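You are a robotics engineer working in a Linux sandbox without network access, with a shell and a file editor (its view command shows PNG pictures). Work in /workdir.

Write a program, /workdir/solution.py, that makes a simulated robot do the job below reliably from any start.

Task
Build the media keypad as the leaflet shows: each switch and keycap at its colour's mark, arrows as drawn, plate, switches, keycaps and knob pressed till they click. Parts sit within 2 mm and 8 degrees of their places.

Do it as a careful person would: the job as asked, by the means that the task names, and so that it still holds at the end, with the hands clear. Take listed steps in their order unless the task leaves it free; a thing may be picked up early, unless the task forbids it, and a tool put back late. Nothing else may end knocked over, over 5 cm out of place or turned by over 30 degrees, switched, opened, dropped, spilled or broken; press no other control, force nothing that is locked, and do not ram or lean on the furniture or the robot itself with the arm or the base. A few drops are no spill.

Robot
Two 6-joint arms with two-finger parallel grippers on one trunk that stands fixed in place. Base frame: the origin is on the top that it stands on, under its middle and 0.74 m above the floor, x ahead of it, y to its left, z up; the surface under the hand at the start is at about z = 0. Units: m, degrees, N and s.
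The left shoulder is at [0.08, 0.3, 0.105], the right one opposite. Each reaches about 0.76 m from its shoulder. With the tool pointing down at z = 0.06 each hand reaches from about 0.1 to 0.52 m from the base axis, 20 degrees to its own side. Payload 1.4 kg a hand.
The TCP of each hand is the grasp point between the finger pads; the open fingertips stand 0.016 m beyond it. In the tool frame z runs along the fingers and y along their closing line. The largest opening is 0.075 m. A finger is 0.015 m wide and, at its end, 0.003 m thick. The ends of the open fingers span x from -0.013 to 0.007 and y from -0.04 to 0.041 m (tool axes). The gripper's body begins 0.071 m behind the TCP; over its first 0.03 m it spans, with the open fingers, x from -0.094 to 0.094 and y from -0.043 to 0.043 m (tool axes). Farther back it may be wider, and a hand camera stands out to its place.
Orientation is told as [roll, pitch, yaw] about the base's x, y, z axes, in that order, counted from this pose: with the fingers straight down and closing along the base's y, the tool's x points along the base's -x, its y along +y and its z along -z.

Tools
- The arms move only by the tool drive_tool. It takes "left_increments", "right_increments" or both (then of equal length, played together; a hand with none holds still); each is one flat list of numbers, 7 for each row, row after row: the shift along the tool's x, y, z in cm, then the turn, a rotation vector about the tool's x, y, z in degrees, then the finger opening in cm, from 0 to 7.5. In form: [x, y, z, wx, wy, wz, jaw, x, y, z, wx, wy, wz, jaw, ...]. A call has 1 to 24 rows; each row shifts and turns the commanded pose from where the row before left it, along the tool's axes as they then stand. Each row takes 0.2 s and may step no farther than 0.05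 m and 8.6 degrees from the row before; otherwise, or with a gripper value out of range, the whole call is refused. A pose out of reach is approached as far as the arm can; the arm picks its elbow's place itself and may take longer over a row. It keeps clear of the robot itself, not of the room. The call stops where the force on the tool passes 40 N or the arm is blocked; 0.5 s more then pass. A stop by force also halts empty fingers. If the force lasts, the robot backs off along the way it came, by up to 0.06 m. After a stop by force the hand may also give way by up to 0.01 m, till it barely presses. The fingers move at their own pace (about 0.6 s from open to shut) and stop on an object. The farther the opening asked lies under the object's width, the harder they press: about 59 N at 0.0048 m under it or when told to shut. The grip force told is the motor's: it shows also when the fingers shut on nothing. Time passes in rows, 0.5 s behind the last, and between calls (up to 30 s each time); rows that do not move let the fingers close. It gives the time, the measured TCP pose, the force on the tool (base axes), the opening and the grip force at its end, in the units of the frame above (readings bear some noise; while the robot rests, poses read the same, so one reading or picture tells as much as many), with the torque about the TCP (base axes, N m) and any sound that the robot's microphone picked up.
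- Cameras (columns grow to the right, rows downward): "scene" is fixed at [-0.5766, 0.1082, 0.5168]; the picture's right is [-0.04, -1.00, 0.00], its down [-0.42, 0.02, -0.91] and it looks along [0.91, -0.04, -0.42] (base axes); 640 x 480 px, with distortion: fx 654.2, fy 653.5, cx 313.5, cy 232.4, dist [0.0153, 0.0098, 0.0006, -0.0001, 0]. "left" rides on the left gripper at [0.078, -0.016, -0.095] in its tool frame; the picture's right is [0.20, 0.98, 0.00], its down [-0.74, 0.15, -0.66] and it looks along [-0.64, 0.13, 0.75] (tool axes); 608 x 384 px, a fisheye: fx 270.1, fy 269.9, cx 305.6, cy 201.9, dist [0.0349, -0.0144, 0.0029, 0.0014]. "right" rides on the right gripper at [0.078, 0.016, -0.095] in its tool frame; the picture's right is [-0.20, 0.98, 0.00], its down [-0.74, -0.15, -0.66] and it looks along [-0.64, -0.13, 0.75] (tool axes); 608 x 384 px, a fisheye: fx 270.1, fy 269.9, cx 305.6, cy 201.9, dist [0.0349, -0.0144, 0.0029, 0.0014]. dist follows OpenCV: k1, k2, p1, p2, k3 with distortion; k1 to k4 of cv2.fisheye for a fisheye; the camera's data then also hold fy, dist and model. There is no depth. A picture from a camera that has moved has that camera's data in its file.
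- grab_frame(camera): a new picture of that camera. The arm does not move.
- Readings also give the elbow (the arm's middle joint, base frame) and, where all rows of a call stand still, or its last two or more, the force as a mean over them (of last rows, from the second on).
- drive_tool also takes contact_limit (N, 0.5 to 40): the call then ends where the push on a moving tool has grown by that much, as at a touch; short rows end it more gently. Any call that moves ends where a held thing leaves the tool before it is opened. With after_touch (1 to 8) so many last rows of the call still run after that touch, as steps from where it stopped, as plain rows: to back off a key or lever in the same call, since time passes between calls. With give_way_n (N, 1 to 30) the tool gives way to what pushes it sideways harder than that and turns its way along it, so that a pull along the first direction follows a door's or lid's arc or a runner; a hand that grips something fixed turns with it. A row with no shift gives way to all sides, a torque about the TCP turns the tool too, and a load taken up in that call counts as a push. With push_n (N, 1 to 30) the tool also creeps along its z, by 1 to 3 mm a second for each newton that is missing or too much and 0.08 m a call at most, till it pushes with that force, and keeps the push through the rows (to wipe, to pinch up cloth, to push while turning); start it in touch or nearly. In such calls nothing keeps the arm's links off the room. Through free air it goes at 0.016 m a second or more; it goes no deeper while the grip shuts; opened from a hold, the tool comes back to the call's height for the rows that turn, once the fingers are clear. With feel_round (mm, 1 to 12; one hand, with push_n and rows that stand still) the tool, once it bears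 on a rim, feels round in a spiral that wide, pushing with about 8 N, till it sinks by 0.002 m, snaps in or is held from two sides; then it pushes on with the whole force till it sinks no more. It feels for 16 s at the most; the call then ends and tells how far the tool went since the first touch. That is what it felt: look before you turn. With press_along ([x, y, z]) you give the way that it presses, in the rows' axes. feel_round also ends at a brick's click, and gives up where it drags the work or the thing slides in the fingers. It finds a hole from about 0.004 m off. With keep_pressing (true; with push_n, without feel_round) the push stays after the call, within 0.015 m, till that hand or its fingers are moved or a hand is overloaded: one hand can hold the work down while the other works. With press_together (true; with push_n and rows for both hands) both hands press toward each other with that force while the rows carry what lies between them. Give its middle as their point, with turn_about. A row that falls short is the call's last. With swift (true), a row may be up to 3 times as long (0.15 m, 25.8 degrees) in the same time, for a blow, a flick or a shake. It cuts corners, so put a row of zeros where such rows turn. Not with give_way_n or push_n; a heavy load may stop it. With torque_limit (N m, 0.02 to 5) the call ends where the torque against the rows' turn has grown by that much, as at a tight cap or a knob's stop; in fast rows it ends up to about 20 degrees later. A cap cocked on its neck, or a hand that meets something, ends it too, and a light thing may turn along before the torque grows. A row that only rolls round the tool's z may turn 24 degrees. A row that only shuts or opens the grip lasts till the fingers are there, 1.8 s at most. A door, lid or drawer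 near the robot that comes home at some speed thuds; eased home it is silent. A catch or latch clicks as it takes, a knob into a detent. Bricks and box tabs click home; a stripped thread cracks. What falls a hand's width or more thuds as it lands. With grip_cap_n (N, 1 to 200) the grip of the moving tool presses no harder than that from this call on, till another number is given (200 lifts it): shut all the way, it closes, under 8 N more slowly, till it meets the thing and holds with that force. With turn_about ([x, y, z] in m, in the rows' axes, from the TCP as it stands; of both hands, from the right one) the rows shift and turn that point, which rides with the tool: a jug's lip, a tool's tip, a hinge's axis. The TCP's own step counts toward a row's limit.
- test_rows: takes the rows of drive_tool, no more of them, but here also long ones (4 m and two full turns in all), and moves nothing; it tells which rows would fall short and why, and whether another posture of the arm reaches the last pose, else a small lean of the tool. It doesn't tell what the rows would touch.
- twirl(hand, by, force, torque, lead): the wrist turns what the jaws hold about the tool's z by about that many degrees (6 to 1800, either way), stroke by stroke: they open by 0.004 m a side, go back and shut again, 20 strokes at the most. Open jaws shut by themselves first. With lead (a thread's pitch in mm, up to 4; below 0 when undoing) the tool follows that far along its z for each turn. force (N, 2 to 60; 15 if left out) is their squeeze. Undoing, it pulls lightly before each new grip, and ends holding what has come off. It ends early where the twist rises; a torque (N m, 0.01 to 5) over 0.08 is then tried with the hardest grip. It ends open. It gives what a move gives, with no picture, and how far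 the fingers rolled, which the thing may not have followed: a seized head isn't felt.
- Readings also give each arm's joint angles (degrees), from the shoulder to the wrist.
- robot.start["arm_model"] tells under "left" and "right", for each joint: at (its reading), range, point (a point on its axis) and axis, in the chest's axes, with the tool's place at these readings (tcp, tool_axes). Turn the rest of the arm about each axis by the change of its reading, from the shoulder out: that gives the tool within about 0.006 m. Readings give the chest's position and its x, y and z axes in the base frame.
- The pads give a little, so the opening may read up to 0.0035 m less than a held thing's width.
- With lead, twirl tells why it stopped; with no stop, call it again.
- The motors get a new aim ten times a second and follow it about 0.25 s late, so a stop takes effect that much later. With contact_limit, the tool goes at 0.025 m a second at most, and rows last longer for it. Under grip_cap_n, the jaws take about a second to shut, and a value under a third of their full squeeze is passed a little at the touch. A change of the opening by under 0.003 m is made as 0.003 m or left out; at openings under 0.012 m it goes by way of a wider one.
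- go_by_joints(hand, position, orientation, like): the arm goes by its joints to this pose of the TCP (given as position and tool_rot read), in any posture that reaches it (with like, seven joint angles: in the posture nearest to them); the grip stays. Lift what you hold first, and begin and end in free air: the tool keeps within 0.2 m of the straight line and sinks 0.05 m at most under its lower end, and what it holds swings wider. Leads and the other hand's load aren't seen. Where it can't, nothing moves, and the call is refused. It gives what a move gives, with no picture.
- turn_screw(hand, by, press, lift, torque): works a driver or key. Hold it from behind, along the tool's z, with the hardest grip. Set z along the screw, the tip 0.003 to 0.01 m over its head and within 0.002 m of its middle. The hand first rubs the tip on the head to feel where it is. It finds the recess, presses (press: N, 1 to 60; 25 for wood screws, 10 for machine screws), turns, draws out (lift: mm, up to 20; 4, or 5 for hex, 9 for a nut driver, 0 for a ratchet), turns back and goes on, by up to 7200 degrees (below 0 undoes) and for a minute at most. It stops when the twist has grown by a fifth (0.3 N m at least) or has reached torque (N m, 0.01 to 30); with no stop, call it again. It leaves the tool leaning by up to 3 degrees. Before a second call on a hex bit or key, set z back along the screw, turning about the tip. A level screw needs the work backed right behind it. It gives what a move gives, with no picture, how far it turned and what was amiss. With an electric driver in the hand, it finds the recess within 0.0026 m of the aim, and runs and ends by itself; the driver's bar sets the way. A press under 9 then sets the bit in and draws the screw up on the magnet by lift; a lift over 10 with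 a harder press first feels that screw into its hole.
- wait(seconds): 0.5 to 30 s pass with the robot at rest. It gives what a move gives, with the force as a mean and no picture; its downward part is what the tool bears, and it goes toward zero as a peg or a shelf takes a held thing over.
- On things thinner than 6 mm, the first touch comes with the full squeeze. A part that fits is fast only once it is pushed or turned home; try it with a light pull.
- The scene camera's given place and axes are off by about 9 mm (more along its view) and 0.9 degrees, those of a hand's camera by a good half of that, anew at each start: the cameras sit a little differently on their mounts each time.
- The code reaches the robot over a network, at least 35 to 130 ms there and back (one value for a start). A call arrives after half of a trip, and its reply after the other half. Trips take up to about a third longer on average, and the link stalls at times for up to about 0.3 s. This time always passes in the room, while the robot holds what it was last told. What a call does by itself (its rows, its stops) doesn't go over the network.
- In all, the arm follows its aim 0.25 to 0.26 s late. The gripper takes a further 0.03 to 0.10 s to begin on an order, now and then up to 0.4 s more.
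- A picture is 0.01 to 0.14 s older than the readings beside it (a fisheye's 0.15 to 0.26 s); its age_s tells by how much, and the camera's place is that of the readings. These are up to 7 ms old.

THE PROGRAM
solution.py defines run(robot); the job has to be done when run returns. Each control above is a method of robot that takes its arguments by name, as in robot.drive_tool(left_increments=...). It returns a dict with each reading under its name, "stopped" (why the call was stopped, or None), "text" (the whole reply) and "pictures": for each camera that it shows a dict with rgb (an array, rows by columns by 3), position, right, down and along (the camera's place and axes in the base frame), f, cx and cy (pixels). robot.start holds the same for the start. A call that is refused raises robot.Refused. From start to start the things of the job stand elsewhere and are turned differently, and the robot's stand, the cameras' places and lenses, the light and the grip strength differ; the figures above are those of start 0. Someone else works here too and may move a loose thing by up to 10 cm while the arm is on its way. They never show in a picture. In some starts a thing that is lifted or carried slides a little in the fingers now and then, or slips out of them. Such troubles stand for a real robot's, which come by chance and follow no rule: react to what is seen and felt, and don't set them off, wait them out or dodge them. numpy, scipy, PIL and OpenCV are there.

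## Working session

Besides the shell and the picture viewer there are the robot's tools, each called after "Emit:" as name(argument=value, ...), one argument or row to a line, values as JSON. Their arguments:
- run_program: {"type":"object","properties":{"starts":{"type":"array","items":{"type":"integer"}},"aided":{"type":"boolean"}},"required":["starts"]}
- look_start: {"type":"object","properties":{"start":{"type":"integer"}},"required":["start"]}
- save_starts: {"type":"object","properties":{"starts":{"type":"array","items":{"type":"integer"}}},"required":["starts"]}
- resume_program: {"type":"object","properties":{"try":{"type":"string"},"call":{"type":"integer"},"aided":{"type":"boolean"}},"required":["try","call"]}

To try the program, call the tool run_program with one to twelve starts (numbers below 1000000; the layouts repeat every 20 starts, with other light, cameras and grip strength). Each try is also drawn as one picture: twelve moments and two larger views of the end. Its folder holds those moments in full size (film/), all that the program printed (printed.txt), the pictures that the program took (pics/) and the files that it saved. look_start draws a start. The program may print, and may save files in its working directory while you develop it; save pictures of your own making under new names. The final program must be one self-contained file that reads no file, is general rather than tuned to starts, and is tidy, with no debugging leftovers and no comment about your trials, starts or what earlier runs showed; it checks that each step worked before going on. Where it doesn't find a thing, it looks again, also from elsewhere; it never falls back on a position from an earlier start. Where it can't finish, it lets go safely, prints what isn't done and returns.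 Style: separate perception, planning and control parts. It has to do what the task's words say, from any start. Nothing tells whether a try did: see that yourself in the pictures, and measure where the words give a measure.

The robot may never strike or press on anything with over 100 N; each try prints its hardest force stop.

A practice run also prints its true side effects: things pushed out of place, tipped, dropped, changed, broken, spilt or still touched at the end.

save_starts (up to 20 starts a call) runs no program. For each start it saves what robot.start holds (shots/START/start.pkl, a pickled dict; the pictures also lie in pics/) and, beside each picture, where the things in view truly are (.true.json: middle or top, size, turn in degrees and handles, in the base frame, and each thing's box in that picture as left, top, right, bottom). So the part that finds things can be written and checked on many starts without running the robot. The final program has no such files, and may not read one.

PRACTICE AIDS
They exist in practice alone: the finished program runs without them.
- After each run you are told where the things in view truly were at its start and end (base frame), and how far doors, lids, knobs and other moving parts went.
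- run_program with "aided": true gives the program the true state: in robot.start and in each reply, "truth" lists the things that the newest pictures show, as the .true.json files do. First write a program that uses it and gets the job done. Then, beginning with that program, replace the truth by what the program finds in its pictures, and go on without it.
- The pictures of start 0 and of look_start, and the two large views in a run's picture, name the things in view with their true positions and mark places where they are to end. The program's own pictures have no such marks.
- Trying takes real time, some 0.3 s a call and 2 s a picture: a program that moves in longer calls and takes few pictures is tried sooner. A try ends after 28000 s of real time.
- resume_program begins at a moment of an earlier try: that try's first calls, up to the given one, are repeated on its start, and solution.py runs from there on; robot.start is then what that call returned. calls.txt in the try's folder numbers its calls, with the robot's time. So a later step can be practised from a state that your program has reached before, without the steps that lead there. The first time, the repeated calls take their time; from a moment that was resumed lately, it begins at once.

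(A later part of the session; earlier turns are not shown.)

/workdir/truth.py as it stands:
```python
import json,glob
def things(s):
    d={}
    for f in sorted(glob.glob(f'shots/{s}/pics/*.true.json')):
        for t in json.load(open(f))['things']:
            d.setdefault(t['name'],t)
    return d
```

View /workdir/v/sc3.png

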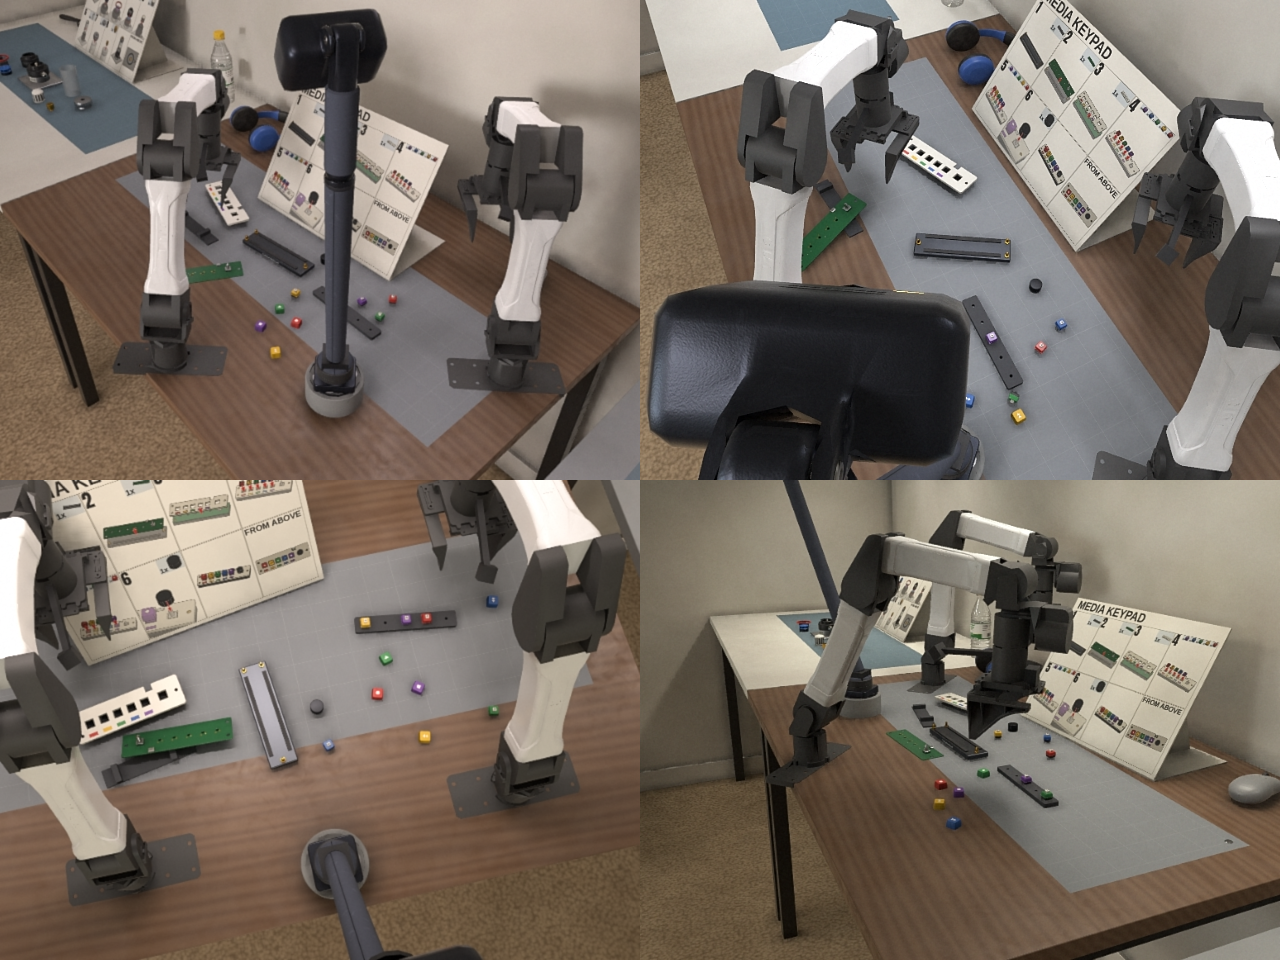

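View /workdir/v/sc4.png

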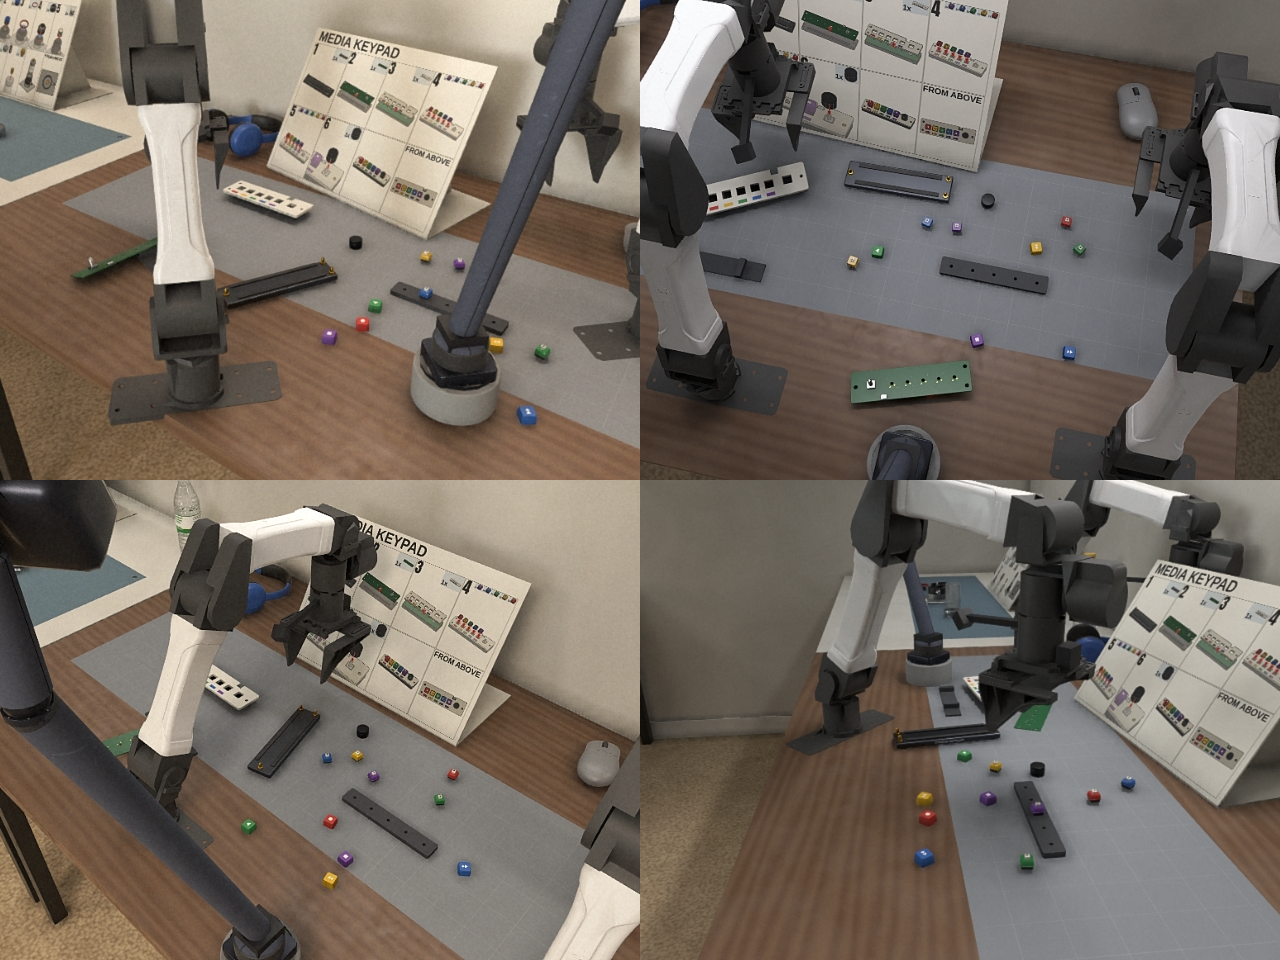

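Emit:
look_start(
  start=14,
)

```text
time: 0.0
left_position: [0.3972, 0.297, 0.1216]
left_tool_rot: [0.0, 0.4, 0.2]
left_contact_force: [0.3, -0.1, 0.1]
left_torque: [-0.03, 0.04, 0.0]
left_grip_width: 0.075
left_gripper_force: 0.2
left_joint angles: [0.4, 24.9, 0.0, 74.9, 80.5, 90.0, 0.6]
left_elbow: [0.191, 0.2992, 0.344]
right_position: [0.3975, -0.296, 0.1206]
right_tool_rot: [0.4, 1.6, -0.1]
right_contact_force: [-0.1, 0.8, -0.3]
right_torque: [0.01, -0.03, -0.01]
right_grip_width: 0.075
right_gripper_force: 0.0
right_joint angles: [0.4, 26.2, 0.0, 73.5, 81.9, 89.6, 0.5]
right_elbow: [0.197, -0.299, 0.342]
chest position: [-0.0, -0.0001, 0.1052]
chest axes: [[1.0, 0.0, 0.0], [0.0, 1.0, 0.0], [0.0, 0.0, 1.0]]
pictures: runs/002_start14/pics/000_scene.png, runs/002_start14/pics/000_right.png, runs/002_start14/pics/000_left.png
```

View /workdir/runs/002_start14/pics/000_scene.png

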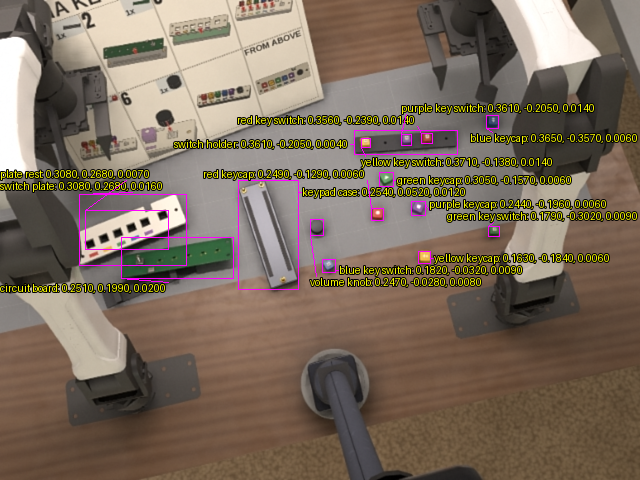

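```bash
cd /workdir; python3 -c "
from truth import *
seen=set()
for s in range(20):
    for k,t in things(s).items():
        key=(k,tuple(t['size']))
        if key not in seen or t['tilt']:
            seen.add(key); print(s,t)
"; ls -R runs
```

```text
0 {'name': 'keypad case', 'centre': [0.371, 0.094, 0.012], 'size': [0.176, 0.046, 0.024], 'yaw': -58.0, 'tilt': 0, 'foot_top_z': [0.0, 0.024], 'box': [23, -39, 196, 122]}
0 {'name': 'circuit board', 'centre': [0.298, 0.303, 0.01], 'size': [0.176, 0.048, 0.02], 'yaw': -109.0, 'tilt': 0, 'foot_top_z': [0.0, 0.02], 'box': [219, -91, 470, 94]}
0 {'name': 'switch plate', 'centre': [0.521, 0.183, 0.016], 'size': [0.178, 0.052, 0.005], 'yaw': -116.0, 'tilt': 0, 'foot_top_z': [0.014, 0.019], 'box': [100, 135, 258, 260]}
0 {'name': 'red key switch', 'centre': [0.372, -0.048, 0.009], 'size': [0.016, 0.016, 0.019], 'yaw': 75.0, 'tilt': 0, 'foot_top_z': [0.0, 0.019]}
0 {'name': 'yellow key switch', 'centre': [0.336, 0.007, 0.009], 'size': [0.016, 0.016, 0.019], 'yaw': -16.0, 'tilt': 0, 'foot_top_z': [0.0, 0.019], 'box': [19, 0, 45, 34]}
0 {'name': 'green key switch', 'centre': [0.2, -0.087, 0.009], 'size': [0.016, 0.016, 0.019], 'yaw': -148.0, 'tilt': 0, 'foot_top_z': [0.0, 0.019]}
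0 {'name': 'blue key switch', 'centre': [0.293, -0.009, 0.009], 'size': [0.016, 0.016, 0.019], 'yaw': -56.0, 'tilt': 0, 'foot_top_z': [0.0, 0.019]}
0 {'name': 'purple key switch', 'centre': [0.156, 0.024, 0.009], 'size': [0.016, 0.016, 0.019], 'yaw': 88.0, 'tilt': 0, 'foot_top_z': [0.0, 0.019]}
0 {'name': 'red keycap', 'centre': [0.139, 0.121, 0.006], 'size': [0.018, 0.018, 0.012], 'yaw': -179.0, 'tilt': 0, 'foot_top_z': [0.0, 0.012]}
0 {'name': 'yellow keycap', 'centre': [0.035, 0.092, 0.006], 'size': [0.018, 0.018, 0.012], 'yaw': -155.0, 'tilt': 0, 'foot_top_z': [0.0, 0.012]}
0 {'name': 'green keycap', 'centre': [0.213, 0.157, 0.006], 'size': [0.018, 0.018, 0.012], 'yaw': -26.0, 'tilt': 0, 'foot_top_z': [0.0, 0.012]}
0 {'name': 'blue keycap', 'centre': [0.171, -0.167, 0.006], 'size': [0.018, 0.018, 0.012], 'yaw': 175.0, 'tilt': 0, 'foot_top_z': [0.0, 0.012]}
0 {'name': 'purple keycap', 'centre': [0.202, 0.06, 0.006], 'size': [0.018, 0.018, 0.012], 'yaw': -126.0, 'tilt': 0, 'foot_top_z': [0.0, 0.012]}
0 {'name': 'volume knob', 'centre': [0.278, 0.076, 0.008], 'size': [0.022, 0.022, 0.016], 'yaw': -132.0, 'tilt': 0, 'foot_top_z': [0.0, 0.016], 'box': [50, -73, 109, -21]}
0 {'name': 'board rest', 'centre': [0.473, 0.297, 0.007], 'size': [0.15, 0.03, 0.014], 'yaw': -153.0, 'tilt': 0, 'foot_top_z': [0.0, 0.014], 'box': [251, 107, 322, 241]}
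0 {'name': 'computer mouse', 'centre': [0.272, -0.421, 0.019], 'size': [0.063, 0.112, 0.038], 'yaw': -120.0, 'tilt': 0, 'foot_top_z': [0.0, 0.038]}
2 {'name': 'circuit board', 'centre': [0.336, 0.31, 0.012], 'size': [0.176, 0.048, 0.02], 'yaw': 143.0, 'tilt': 1, 'foot_top_z': [0.0, 0.024], 'box': [238, -51, 467, 136]}
2 {'name': 'plate rest', 'centre': [0.504, 0.28, 0.007], 'size': [0.15, 0.03, 0.014], 'yaw': -135.0, 'tilt': 0, 'foot_top_z': [0.0, 0.014], 'box': [216, 150, 306, 241]}
4 {'name': 'leaflet', 'centre': [0.626, 0.204, 0.133], 'size': [0.42, 0.193, 0.265], 'yaw': -88.0, 'tilt': 0, 'foot_top_z': [0.0, 0.265], 'box': [-10, 163, 368, 476]}
5 {'name': 'switch holder', 'centre': [0.3, -0.371, 0.004], 'size': [0.17, 0.028, 0.008], 'yaw': -90.0, 'tilt': 0, 'foot_top_z': [0.0, 0.008]}
5 {'name': 'headphones', 'centre': [0.63, 0.284, 0.037], 'size': [0.165, 0.183, 0.073], 'yaw': -102.0, 'tilt': 0, 'foot_top_z': [0.0, 0.073], 'handles': [[0.713, 0.266, 0.017]], 'box': [202, 226, 342, 322]}
8 {'name': 'circuit board', 'centre': [0.171, 0.061, 0.016], 'size': [0.176, 0.048, 0.02], 'yaw': 6.0, 'tilt': 17, 'foot_top_z': [0.0, 0.033], 'box': [48, -65, 92, -28]}
9 {'name': 'circuit board', 'centre': [0.269, 0.422, 0.012], 'size': [0.176, 0.048, 0.02], 'yaw': -121.0, 'tilt': 3, 'foot_top_z': [0.0, 0.024], 'box': [392, -106, 555, 90]}
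13 {'name': 'circuit board', 'centre': [0.307, 0.351, 0.02], 'size': [0.176, 0.048, 0.02], 'yaw': -18.0, 'tilt': 7, 'foot_top_z': [0.0, 0.04], 'box': [314, -80, 515, 155]}
13 {'name': 'green key switch', 'centre': [0.125, -0.063, 0.008], 'size': [0.016, 0.016, 0.019], 'yaw': -7.0, 'tilt': 99, 'foot_top_z': [-0.001, 0.017]}
14 {'name': 'circuit board', 'centre': [0.251, 0.199, 0.02], 'size': [0.176, 0.048, 0.02], 'yaw': 88.0, 'tilt': 29, 'foot_top_z': [0.0, 0.041], 'box': [57, -113, 338, 11]}
16 {'name': 'circuit board', 'centre': [0.381, 0.41, 0.018], 'size': [0.176, 0.048, 0.02], 'yaw': 128.0, 'tilt': 21, 'foot_top_z': [0.0, 0.035], 'box': [346, 51, 542, 179]}
17 {'name': 'circuit board', 'centre': [0.115, 0.019, 0.018], 'size': [0.176, 0.048, 0.02], 'yaw': 107.0, 'tilt': 15, 'foot_top_z': [0.0, 0.036]}
18 {'name': 'circuit board', 'centre': [0.153, 0.466, 0.013], 'size': [0.176, 0.048, 0.02], 'yaw': -20.0, 'tilt': 2, 'foot_top_z': [0.0, 0.026], 'box': [461, -89, 597, 49]}
runs:
002_start14

runs/002_start14:
pics

runs/002_start14/pics:
000_left.json
000_left.png
000_right.json
000_right.png
000_scene.json
000_scene.png
```

```bash
mkdir -p /workdir/dev; cd /workdir; cat > dev/base0.py <<'E'
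import pickle, time, os
import numpy as np
from scipy.spatial.transform import Rotation as Rot
R0=np.diag([-1.,1.,-1.])
def rot(rpy): return Rot.from_euler('xyz',rpy,degrees=True).as_matrix()@R0
def rpy(R): return Rot.from_matrix(R@R0).as_euler('xyz',degrees=True)
LOG=[]
class Arm:
    def __init__(s,robot,side):
        s.r=robot; s.side=side; s.upd(robot.start); s.cp=s.p.copy(); s.cR=s.R.copy(); s.jaw=7.5
    def upd(s,d):
        s.last=d
        s.p=np.array(d[s.side+'_position']); s.R=rot(d[s.side+'_tool_rot'])
    def rows(s,p,R,step=0.04,astep=8.0,n=None):
        dp=p-s.cp; rv=Rot.from_matrix(s.cR.T@R).as_rotvec()
        if n is None: n=max(1,int(np.ceil(max(np.linalg.norm(dp)/step,np.degrees(np.linalg.norm(rv))/astep))))
        out=[];Rc=s.cR
        for i in range(n):
            out.append(list(Rc.T@dp/n*100)+list(np.degrees(rv)/n)+[s.jaw])
            Rc=Rc@Rot.from_rotvec(rv/n).as_matrix()
        s.cp=np.array(p,float); s.cR=R.copy()
        return out
    def drive(s,rows,**kw):
        for i in range(0,len(rows),24):
            flat=[float(v) for r in rows[i:i+24] for v in r]
            d=s.r.drive_tool(**{s.side+'_increments':flat},**kw); s.upd(d)
            if d['stopped']: print('STOP',d['stopped']); break
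        return d
    def move(s,p,R=None,step=0.04,**kw):
        d=s.drive(s.rows(np.array(p,float),s.cR if R is None else R,step),**kw)
        print(s.side,'t',d['time'],'cmd',np.round(s.cp*1000,1),np.round(rpy(s.cR),1),'err',np.round((s.p-s.cp)*1000,1),np.round(np.degrees(Rot.from_matrix(s.R@s.cR.T).as_rotvec()),1),'F',d[s.side+'_contact_force'],'q',d[s.side+'_joint angles'])
        return d
    def snap(s,tag=''):
        d=s.r.grab_frame(camera=s.side)
        LOG.append((tag,s.side,d)); return d
def save():
    pickle.dump(LOG,open('log.pkl','wb'))
def truth(d):
    t=d['truth']
    if isinstance(t,dict) and 'things' in t: t=t['things']
    return {x['name']:x for x in t}
E
cat > dev/e1.py <<'E'
def run(robot):
    print(os.getcwd(), os.listdir('.'))
    print(robot.start.keys()); print(robot.start['truth'])
    T=truth(robot.start)
    L=Arm(robot,'left'); Rr=Arm(robot,'right')
    d=L.move([0.36,0.28,0.12]); print(d['text']); print(d.keys(), d['pictures'].keys())
    d=L.snap('a'); print(d['text']); print(d.keys(), d['pictures'].keys())
    L.move(L.cp); L.move(L.cp)
    for name,dz in (('switch plate',0.06),('circuit board',0.06),('keypad case',0.06)):
        c=np.array(T[name]['centre'])
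        L.move([c[0],c[1],0.11],rot([0,0,-20]))
        L.snap(name)
        L.move([c[0]+0.05,c[1],0.075],rot([0,0,-20]))
        L.snap(name)
        L.move([c[0]+0.06,c[1],0.085],rot([0,25,-20]))
        L.snap(name)
        L.move([c[0],c[1],0.11],rot([0,0,-20]))
    # leaflet
    for y in (0.3,0.2,0.1):
        L.move([0.47,y,0.16],rot([0,-20,-10])); L.snap('leaflet')
    L.move([0.3,0.3,0.12],rot([0,0,0]))
    for y in (-0.05,0.03):
        Rr.move([0.47,y,0.16],rot([0,-20,10])); Rr.snap('leaflet')
        Rr.move([0.47,y,0.08],rot([0,-20,10])); Rr.snap('leaflet')
    for name in ('purple key switch','green keycap','purple keycap','blue key switch','volume knob','yellow keycap','blue keycap'):
        c=np.array(T[name]['centre'])
        Rr.move([c[0],c[1],0.10],rot([0,0,20]))
        Rr.move([c[0]+0.04,c[1]+0.015,0.06],rot([0,0,20]))
        Rr.snap(name)
        Rr.move([c[0],c[1],0.10],rot([0,0,20]))
    save()
E
cat dev/base0.py dev/e1.py > solution.py
```

```text
(no output)
```

Emit:
run_program(
  starts=[14],
  aided=true,
)

```text
start 14: the program ran to its end; ended at 60 s after 68 calls; force stops 0; side effects: none; picture: runs/003_start14/film.png
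truly, at the start (base frame, m): keypad case middle [0.254, 0.052, 0.012], turned -174.0 degrees; circuit board middle [0.251, 0.199, 0.02], turned 88.0 degrees; switch plate middle [0.308, 0.268, 0.016], turned -79.0 degrees; red key switch middle [0.356, -0.239, 0.014], turned -98.0 degrees; yellow key switch middle [0.371, -0.138, 0.014], turned -98.0 degrees; green key switch middle [0.179, -0.302, 0.009], turned 79.0 degrees; blue key switch middle [0.182, -0.032, 0.009], turned 18.0 degrees; purple key switch middle [0.361, -0.205, 0.014], turned -98.0 degrees; red keycap middle [0.249, -0.129, 0.006], turned -17.0 degrees; yellow keycap middle [0.163, -0.184, 0.006], turned -105.0 degrees; green keycap middle [0.305, -0.157, 0.006], turned 15.0 degrees; blue keycap middle [0.365, -0.357, 0.006], turned 163.0 degrees; purple keycap middle [0.244, -0.196, 0.006], turned -128.0 degrees; volume knob middle [0.247, -0.028, 0.008], turned 63.0 degrees; plate rest middle [0.308, 0.268, 0.007], turned -79.0 degrees; switch holder middle [0.361, -0.205, 0.004], turned -98.0 degrees
truly, at the end (base frame, m): keypad case middle [0.254, 0.052, 0.012], turned -174.0 degrees; circuit board middle [0.251, 0.199, 0.02], turned 88.0 degrees; switch plate middle [0.308, 0.268, 0.016], turned -79.0 degrees; red key switch middle [0.356, -0.239, 0.014], turned -98.0 degrees; yellow key switch middle [0.371, -0.138, 0.014], turned -98.0 degrees; green key switch middle [0.179, -0.302, 0.009], turned 79.0 degrees; blue key switch middle [0.182, -0.032, 0.009], turned 18.0 degrees; purple key switch middle [0.361, -0.204, 0.014], turned -90.0 degrees; red keycap middle [0.249, -0.129, 0.006], turned -17.0 degrees; yellow keycap middle [0.163, -0.184, 0.006], turned -105.0 degrees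; green keycap middle [0.305, -0.157, 0.006], turned 15.0 degrees; blue keycap middle [0.365, -0.357, 0.006], turned 163.0 degrees; purple keycap middle [0.244, -0.196, 0.006], turned -128.0 degrees; volume knob middle [0.246, -0.03, 0.008], turned 64.0 degrees; plate rest middle [0.308, 0.268, 0.007], turned -79.0 degrees; board rest middle [0.219, 0.251, 0.007], turned -79.0 degrees
.0, 102.7, 56.8, 89.9, 2.9]
right t 41.1 cmd [ 305. -157.  100.] [ 0.  0. 20.] err [  4.  -35.6 -37.3] [ 0.2 -0.3 -0.1] F [1.7, 0.8, 0.9] q [22.8, 10.7, 0.0, 107.1, 61.8, 89.9, 2.9]
right t 42.2 cmd [ 244. -196.  100.] [ 0.  0. 20.] err [  2.7 -36.5 -36.6] [ 0.  -0.1 -0.3] F [2.4, 1.1, 0.4] q [19.8, -4.7, 0.0, 123.2, 61.4, 90.0, 0.1]
right t 43.4 cmd [ 284. -181.   60.] [ 0.  0. 20.] err [ -3.  -38.8 -34.4] [-0.   0.1 -0.2] F [-2.3, -0.9, 0.6] q [19.9, 6.3, 0.0, 121.3, 52.6, 90.0, 0.1]
right t 44.6 cmd [ 244. -196.  100.] [ 0.  0. 20.] err [  4.4 -35.2 -35.4] [ 0.1 -0.4 -0.1] F [1.1, 0.3, 0.6] q [20.0, -4.7, 0.0, 122.9, 61.4, 90.0, 0.1]
right t 46.3 cmd [182. -32. 100.] [ 0.  0. 20.] err [ -3.6 -38.  -36.4] [0.5 0.2 0.1] F [-1.4, -1.8, -0.4] q [56.6, 5.9, 0.0, 112.5, 61.3, 89.6, 36.6]
right t 47.4 cmd [222. -17.  60.] [ 0.  0. 20.] err [ -5.4 -37.6 -36.6] [ 0.3  0.3 -0.3] F [-1.5, -1.2, 0.1] q [52.5, 16.1, 0.0, 109.8, 54.1, 89.6, 32.8]
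right t 48.5 cmd [182. -32. 100.] [ 0.  0. 20.] err [ -0.2 -32.  -38.7] [0.6 0.1 0. ] F [0.8, 2.3, -0.3] q [56.7, 7.4, 0.0, 111.4, 60.8, 89.5, 36.7]
right t 49.6 cmd [247. -28. 100.] [ 0.  0. 20.] err [ -4.2 -34.6 -39.2] [ 0.7 -0.1 -0.3] F [-1.9, -3.0, -0.6] q [48.2, 15.2, 0.0, 101.9, 62.3, 89.6, 28.5]
right t 50.6 cmd [287. -13.  60.] [ 0.  0. 20.] err [ -4.3 -33.2 -35.3] [ 0.7  0.4 -0.3] F [-1.3, -0.9, 0.8] q [45.2, 25.9, 0.0, 95.7, 58.0, 89.2, 25.4]
right t 51.8 cmd [247. -28. 100.] [ 0.  0. 20.] err [  3.  -31.9 -38.2] [0.8 0.3 0. ] F [2.1, 0.8, 1.2] q [47.5, 16.9, 0.0, 99.7, 63.1, 89.3, 27.5]
right t 53.4 cmd [ 163. -184.  100.] [ 0.  0. 20.] err [ -0.8 -31.5 -36.1] [ 0.7 -0.1 -0.2] F [0.8, 0.8, 1.0] q [34.2, -21.1, 0.0, 135.6, 65.0, 89.5, 14.4]
right t 54.5 cmd [ 203. -169.   60.] [ 0.  0. 20.] err [ -4.6 -31.7 -36.4] [ 0.2  0.5 -0.2] F [-2.8, -0.1, -0.2] q [32.1, -7.9, 0.0, 135.7, 52.4, 89.5, 12.3]
right t 55.7 cmd [ 163. -184.  100.] [ 0.  0. 20.] err [ -0.8 -32.4 -37.3] [ 0.4  0.3 -0. ] F [-0.4, -1.9, -0.1] q [34.0, -20.7, 0.0, 135.7, 65.0, 89.5, 14.0]
right t 57.7 cmd [ 365. -357.  100.] [ 0.  0. 20.] err [ -3.1 -33.2 -36.9] [-0.1 -0.3 -0.3] F [-3.8, 2.2, -0.5] q [-12.3, 18.5, 0.0, 97.1, 64.1, 90.1, -32.0]
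right t 58.7 cmd [ 405. -342.   60.] [ 0.  0. 20.] err [ -3.3 -35.6 -35.3] [-0.   0.1  0. ] F [-2.8, 0.2, 0.0] q [-9.2, 28.7, 0.0, 91.6, 59.8, 90.1, -29.3]
right t 59.9 cmd [ 365. -357.  100.] [ 0.  0. 20.] err [  1.5 -33.7 -41. ] [-0.2 -0.2 -0.3] F [2.7, -0.6, -0.4] q [-12.2, 19.7, 0.0, 96.5, 63.6, 90.1, -31.9]
```

```bash
cd /workdir; ls runs/003_start14 runs/003_start14/pics | head -30; cut -c1-260 runs/003_start14/printed.txt | head -100; head -20 runs/003_start14/calls.txt | cut -c1-200
```

```text
runs/003_start14:
calls.txt
film
film.png
log.pkl
pics
printed.txt
solution.py

runs/003_start14/pics:
000_left.json
000_left.png
000_right.json
000_right.png
000_scene.json
000_scene.png
002_left.json
002_left.png
006_left.json
006_left.png
009_left.json
009_left.png
011_left.json
011_left.png
014_left.json
014_left.png
017_left.json
017_left.png
019_left.json
019_left.png
/workdir/runs/003_start14 ['.link', 'solution.py', 'printed.txt', 'pics']
dict_keys(['stopped', 'text', 'time', 'left_position', 'left_tool_rot', 'left_contact_force', 'left_torque', 'left_grip_width', 'left_gripper_force', 'left_joint angles', 'left_elbow', 'right_position', 'right_tool_rot', 'right_contact_force', 'right_torque', 
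[{'name': 'keypad case', 'centre': [0.254, 0.052, 0.012], 'size': [0.176, 0.046, 0.024], 'yaw': -174.0, 'tilt': 0, 'foot_top_z': [0.0, 0.024]}, {'name': 'circuit board', 'centre': [0.251, 0.199, 0.02], 'size': [0.176, 0.048, 0.02], 'yaw': 88.0, 'tilt': 29, 'fo
left t 1.0 cmd [360. 280. 120.] [0.  0.4 0.2] err [ 0.4 -0.5 -0.6] [-0.   0.5 -0.1] F [3.7, 1.0, 1.6] q [3.4, 16.8, 0.0, 86.6, 77.4, 89.9, 3.4]
time: 1.0
left_position: [0.3604, 0.2795, 0.1194]
left_tool_rot: [0.0, 0.9, 0.1]
left_contact_force: [3.7, 1.0, 1.6]
left_torque: [0.02, 0.03, -0.06]
left_grip_width: 0.075
left_gripper_force: 0.1
left_joint angles: [3.4, 16.8, 0.0, 86.6, 77.4, 89.9, 3.4]
left_elbow: [0.1561, 0.2941, 0.3581]
right_position: [0.3975, -0.2958, 0.1206]
right_tool_rot: [0.4, 1.6, -0.1]
right_contact_force: [0.5, 0.2, -0.4]
right_torque: [0.0, 0.0, 0.01]
right_grip_width: 0.075
right_gripper_force: 0.1
right_joint angles: [0.4, 26.2, 0.0, 73.5, 81.9, 89.6, 0.5]
right_elbow: [0.197, -0.299, 0.342]
left joints allow a turn about the tool's z of: [130.0, -120.0]
chest position: [-0.0, -0.0001, 0.1052]
chest axes: [[1.0, 0.0, 0.0], [0.0, 1.0, 0.0], [0.0, 0.0, 1.0]]
dict_keys(['stopped', 'text', 'time', 'left_position', 'left_tool_rot', 'left_contact_force', 'left_torque', 'left_grip_width', 'left_gripper_force', 'left_joint angles', 'left_elbow', 'right_position', 'right_tool_rot', 'right_contact_force', 'right_torque', 
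taken
dict_keys(['stopped', 'text', 'taken', 'truth', 'pictures']) dict_keys(['left'])
left t 2.0 cmd [360. 280. 120.] [0.  0.4 0.2] err [ 0.2 -0.4 -0.7] [-0.   0.5 -0.1] F [2.3, -0.2, 0.8] q [3.4, 16.8, 0.0, 86.7, 77.4, 89.9, 3.4]
left t 2.8 cmd [360. 280. 120.] [0.  0.4 0.2] err [ 0.2 -0.5 -0.7] [-0.   0.5 -0.2] F [1.2, 0.5, 0.8] q [3.4, 16.8, 0.0, 86.7, 77.4, 89.9, 3.4]
left t 4.1 cmd [308. 268. 110.] [  0.   0. -20.] err [-0.3  0.3  0.2] [-0.1  0.4  0.6] F [1.8, 0.6, 0.2] q [9.1, 5.0, 0.0, 102.8, 72.6, 89.8, -10.4]
left t 5.2 cmd [358. 268.  75.] [  0.   0. -20.] err [-3.8 -1.2  1.3] [-0.1  0.   0.3] F [-2.9, 0.8, -1.0] q [8.1, 15.4, 0.0, 98.1, 66.4, 89.9, -11.7]
left t 6.8 cmd [368. 268.  85.] [  0.  25. -20.] err [-3.2  1.1 -0.9] [-2.7 -7.6  0.1] F [-4.3, 0.8, -2.4] q [9.0, 33.3, 0.0, 76.1, 87.3, 93.3, -10.4]
left t 8.5 cmd [308. 268. 110.] [  0.   0. -20.] err [ -3.8   0.7 -12. ] [-1.9 -6.  -0.2] F [1.7, -1.1, 1.0] q [8.7, -1.7, 0.0, 111.7, 63.8, 89.0, -11.4]
left t 9.7 cmd [251. 199. 110.] [  0.   0. -20.] err [ -3.8   1.4 -14.3] [-2.4 -6.  -0.3] F [3.1, -1.4, 0.9] q [27.1, -9.2, 0.0, 118.9, 63.9, 90.6, 6.8]
left t 11.0 cmd [301. 199.  75.] [  0.   0. -20.] err [-3.1  3.4 -8.8] [-2.  -6.2 -0.1] F [-2.4, 0.1, -0.8] q [22.3, 1.8, 0.0, 115.5, 56.2, 90.5, 2.2]
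left t 12.6 cmd [311. 199.  85.] [  0.  25. -20.] err [-4.1  1.8 -7.2] [-2.2 -7.  -0.1] F [-3.5, 0.6, -1.0] q [21.6, 25.6, 0.0, 89.6, 82.5, 89.9, 1.5]
left t 14.3 cmd [251. 199. 110.] [  0.   0. -20.] err [ -5.1   0.8 -15.5] [-2.3 -6.1  0.1] F [1.4, -2.1, 0.0] q [27.4, -9.4, 0.0, 119.4, 63.6, 90.7, 7.4]
left t 15.7 cmd [254.  52. 110.] [  0.   0. -20.] err [-6.3  4.7 -9.7] [-2.7 -6.3 -0.2] F [-1.2, 2.4, -0.8] q [50.0, 10.4, 0.0, 98.1, 65.3, 93.1, 29.6]
left t 16.9 cmd [304.  52.  75.] [  0.   0. -20.] err [-2.9  4.7 -4.4] [-2.2 -6.6  0. ] F [-2.5, 2.1, -1.2] q [43.8, 19.3, 0.0, 93.5, 60.9, 92.9, 23.6]
left t 18.5 cmd [314.  52.  85.] [  0.  25. -20.] err [-5.6  2.6 -4.7] [ -4.1 -11.7  -0.1] F [-3.2, 1.8, 0.0] q [40.2, 38.9, 0.0, 66.0, 87.0, 85.8, 19.8]
left t 20.1 cmd [254.  52. 110.] [  0.   0. -20.] err [ -9.7   2.7 -18.4] [ -4.1 -10.3  -0.2] F [3.1, -1.7, 1.6] q [51.9, 7.2, 0.0, 103.5, 59.6, 95.6, 31.1]
left t 22.6 cmd [470. 300. 160.] [  0. -20. -10.] err [-23.7   9.3   3.9] [ -4.1 -10.8   0.3] F [-4.2, -0.9, -1.8] q [-4.0, 7.0, 0.0, 91.0, 51.8, 81.0, -10.9]
left t 24.0 cmd [470. 200. 160.] [  0. -20. -10.] err [-25.3  10.6  14.1] [ -4.5 -11.3  -0.3] F [-2.1, 0.5, -2.2] q [12.3, 7.6, 0.0, 88.4, 52.1, 88.9, 2.7]
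left t 25.4 cmd [470. 100. 160.] [  0. -20. -10.] err [-23.4  11.   18.4] [ -4.5 -11.2  -0.3] F [-3.3, 1.4, -3.2] q [27.0, 16.3, 0.0, 76.6, 55.9, 96.6, 15.3]
left t 27.6 cmd [300. 300. 120.] [0. 0. 0.] err [-10.    6.5 -27.9] [ -3.7 -11.   -0.2] F [2.0, 0.0, 1.4] q [-4.1, -9.2, 0.0, 119.6, 58.9, 85.5, -3.8]
right t 29.7 cmd [470. -50. 160.] [ -0. -20.  10.] err [-0.3  4.8  1.8] [ 0.9 -0.6  0.2] F [-2.0, -2.4, -0.8] q [32.4, 51.0, 0.0, 21.4, 88.1, 97.1, 21.2]
right t 30.9 cmd [470. -50.  80.] [ -0. -20.  10.] err [-2.2  3.5 -5.6] [-0.   0.7  0.1] F [5.5, 3.3, 0.9] q [32.5, 40.8, 0.0, 60.4, 60.8, 97.1, 21.2]
right t 32.1 cmd [470.  30. 160.] [ -0. -20.  10.] err [ -0.2 -37.4 -31.5] [ 0.8 -0.6  0.3] F [-1.7, -0.9, -0.4] q [36.2, 56.8, 0.0, 18.5, 85.7, 98.3, 24.6]
right t 33.4 cmd [470.  30.  80.] [ -0. -20.  10.] err [  0.7 -36.8 -34.3] [-0.1 -0.3  0. ] F [2.9, 2.2, 3.6] q [36.4, 47.4, 0.0, 55.5, 58.8, 99.0, 24.8]
right t 35.6 cmd [ 361. -205.  100.] [ 0.  0. 20.] err [  1.2 -37.  -40.2] [-0.1 -0.  -0.3] F [3.1, 0.9, 0.5] q [12.0, 18.7, 0.0, 97.5, 63.7, 90.0, -7.7]
right t 36.7 cmd [ 401. -190.   60.] [ 0.  0. 20.] err [ -1.7 -41.5 -35.4] [ 0.   0.  -0.1] F [-2.5, -1.3, 0.0] q [12.4, 28.9, 0.0, 91.2, 59.8, 90.0, -7.5]
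right t 37.9 cmd [ 361. -205.  100.] [ 0.  0. 20.] err [  2.9 -36.3 -39.2] [ 0.1 -0.3 -0.1] F [3.2, 1.8, -0.6] q [12.0, 18.8, 0.0, 97.2, 63.7, 90.0, -7.8]
right t 38.9 cmd [ 305. -157.  100.] [ 0.  0. 20.] err [  0.  -36.3 -36.5] [-0.   0.3  0.1] F [2.0, 1.0, 0.7] q [23.0, 10.4, 0.0, 107.4, 62.5, 89.9, 2.9]
right t 40.0 cmd [ 345. -142.   60.] [ 0.  0. 20.] err [ -3.9 -37.1 -33.3] [ 0.   0.2 -0. ] F [-3.7, -0.6, 0.0] q [22.8, 20.7, 0.0, 102.7, 56.8, 89.9, 2.9]
right t 41.1 cmd [ 305. -157.  100.] [ 0.  0. 20.] err [  4.  -35.6 -37.3] [ 0.2 -0.3 -0.1] F [1.7, 0.8, 0.9] q [22.8, 10.7, 0.0, 107.1, 61.8, 89.9, 2.9]
right t 42.2 cmd [ 244. -196.  100.] [ 0.  0. 20.] err [  2.7 -36.5 -36.6] [ 0.  -0.1 -0.3] F [2.4, 1.1, 0.4] q [19.8, -4.7, 0.0, 123.2, 61.4, 90.0, 0.1]
right t 43.4 cmd [ 284. -181.   60.] [ 0.  0. 20.] err [ -3.  -38.8 -34.4] [-0.   0.1 -0.2] F [-2.3, -0.9, 0.6] q [19.9, 6.3, 0.0, 121.3, 52.6, 90.0, 0.1]
right t 44.6 cmd [ 244. -196.  100.] [ 0.  0. 20.] err [  4.4 -35.2 -35.4] [ 0.1 -0.4 -0.1] F [1.1, 0.3, 0.6] q [20.0, -4.7, 0.0, 122.9, 61.4, 90.0, 0.1]
right t 46.3 cmd [182. -32. 100.] [ 0.  0. 20.] err [ -3.6 -38.  -36.4] [0.5 0.2 0.1] F [-1.4, -1.8, -0.4] q [56.6, 5.9, 0.0, 112.5, 61.3, 89.6, 36.6]
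right t 47.4 cmd [222. -17.  60.] [ 0.  0. 20.] err [ -5.4 -37.6 -36.6] [ 0.3  0.3 -0.3] F [-1.5, -1.2, 0.1] q [52.5, 16.1, 0.0, 109.8, 54.1, 89.6, 32.8]
right t 48.5 cmd [182. -32. 100.] [ 0.  0. 20.] err [ -0.2 -32.  -38.7] [0.6 0.1 0. ] F [0.8, 2.3, -0.3] q [56.7, 7.4, 0.0, 111.4, 60.8, 89.5, 36.7]
right t 49.6 cmd [247. -28. 100.] [ 0.  0. 20.] err [ -4.2 -34.6 -39.2] [ 0.7 -0.1 -0.3] F [-1.9, -3.0, -0.6] q [48.2, 15.2, 0.0, 101.9, 62.3, 89.6, 28.5]
right t 50.6 cmd [287. -13.  60.] [ 0.  0. 20.] err [ -4.3 -33.2 -35.3] [ 0.7  0.4 -0.3] F [-1.3, -0.9, 0.8] q [45.2, 25.9, 0.0, 95.7, 58.0, 89.2, 25.4]
right t 51.8 cmd [247. -28. 100.] [ 0.  0. 20.] err [  3.  -31.9 -38.2] [0.8 0.3 0. ] F [2.1, 0.8, 1.2] q [47.5, 16.9, 0.0, 99.7, 63.1, 89.3, 27.5]
right t 53.4 cmd [ 163. -184.  100.] [ 0.  0. 20.] err [ -0.8 -31.5 -36.1] [ 0.7 -0.1 -0.2] F [0.8, 0.8, 1.0] q [34.2, -21.1, 0.0, 135.6, 65.0, 89.5, 14.4]
right t 54.5 cmd [ 203. -169.   60.] [ 0.  0. 20.] err [ -4.6 -31.7 -36.4] [ 0.2  0.5 -0.2] F [-2.8, -0.1, -0.2] q [32.1, -7.9, 0.0, 135.7, 52.4, 89.5, 12.3]
right t 55.7 cmd [ 163. -184.  100.] [ 0.  0. 20.] err [ -0.8 -32.4 -37.3] [ 0.4  0.3 -0. ] F [-0.4, -1.9, -0.1] q [34.0, -20.7, 0.0, 135.7, 65.0, 89.5, 14.0]
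right t 57.7 cmd [ 365. -357.  100.] [ 0.  0. 20.] err [ -3.1 -33.2 -36.9] [-0.1 -0.3 -0.3] F [-3.8, 2.2, -0.5] q [-12.3, 18.5, 0.0, 97.1, 64.1, 90.1, -32.0]
right t 58.7 cmd [ 405. -342.   60.] [ 0.  0. 20.] err [ -3.3 -35.6 -35.3] [-0.   0.1  0. ] F [-2.8, 0.2, 0.0] q [-9.2, 28.7, 0.0, 91.6, 59.8, 90.1, -29.3]
right t 59.9 cmd [ 365. -357.  100.] [ 0.  0. 20.] err [  1.5 -33.7 -41. ] [-0.2 -0.2 -0.3] F [2.7, -0.6, -0.4] q [-12.2, 19.7, 0.0, 96.5, 63.6, 90.1, -31.9]
1 1.0 s drive_tool
2 1.1 s grab_frame
3 2.0 s drive_tool
4 2.8 s drive_tool
5 4.1 s drive_tool
6 4.2 s grab_frame
7 5.2 s drive_tool
8 5.4 s grab_frame
9 6.8 s drive_tool
10 7.0 s grab_frame
11 8.5 s drive_tool
12 9.7 s drive_tool
13 9.9 s grab_frame
14 11.0 s drive_tool
15 11.1 s grab_frame
16 12.6 s drive_tool
17 12.7 s grab_frame
18 14.3 s drive_tool
19 15.7 s drive_tool
20 15.8 s grab_frame
```

```bash
cd /workdir; cat > dev/mont.py <<'E'
import sys, cv2, numpy as np
def mont(files,out,cols=2,scale=1.0,flip=True):
    ims=[]
    for f in files:
        im=cv2.imread(f) if isinstance(f,str) else f
        if flip: im=im[::-1,::-1].copy()
        if scale!=1: im=cv2.resize(im,None,fx=scale,fy=scale,interpolation=cv2.INTER_CUBIC)
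        if isinstance(f,str): cv2.putText(im,f.split('/')[-1][:-4],(3,14),0,0.5,(0,255,255),1)
        ims.append(im)
    h=max(i.shape[0] for i in ims); w=max(i.shape[1] for i in ims)
    ims=[np.pad(i,((0,h-i.shape[0]),(0,w-i.shape[1]),(0,0))) for i in ims]
    while len(ims)%cols: ims.append(np.zeros_like(ims[0]))
    cv2.imwrite(out,np.vstack([np.hstack(ims[i:i+cols]) for i in range(0,len(ims),cols)]))
if __name__=='__main__':
    mont(sys.argv[4:],sys.argv[1],int(sys.argv[2]),float(sys.argv[3]))
E
ls runs/003_start14/pics/*.png | xargs -n1 basename | tr '\n' ' '; cd runs/003_start14/pics; python3 /workdir/dev/mont.py /workdir/v/a.png 3 1 $(ls *_left.png | sed -n 3,14p); python3 /workdir/dev/mont.py /workdir/v/b.png 3 1 $(ls *_right.png | sed -n 2,13p)
```

```text
000_left.png 000_right.png 000_scene.png 002_left.png 006_left.png 009_left.png 011_left.png 014_left.png 017_left.png 019_left.png 022_left.png 025_left.png 027_left.png 031_left.png 033_left.png 035_left.png 039_right.png 041_right.png 043_right.png 046_right.png 049_right.png 054_right.png 058_right.png 063_right.png 068_right.png 072_right.png 077_right.png 
```

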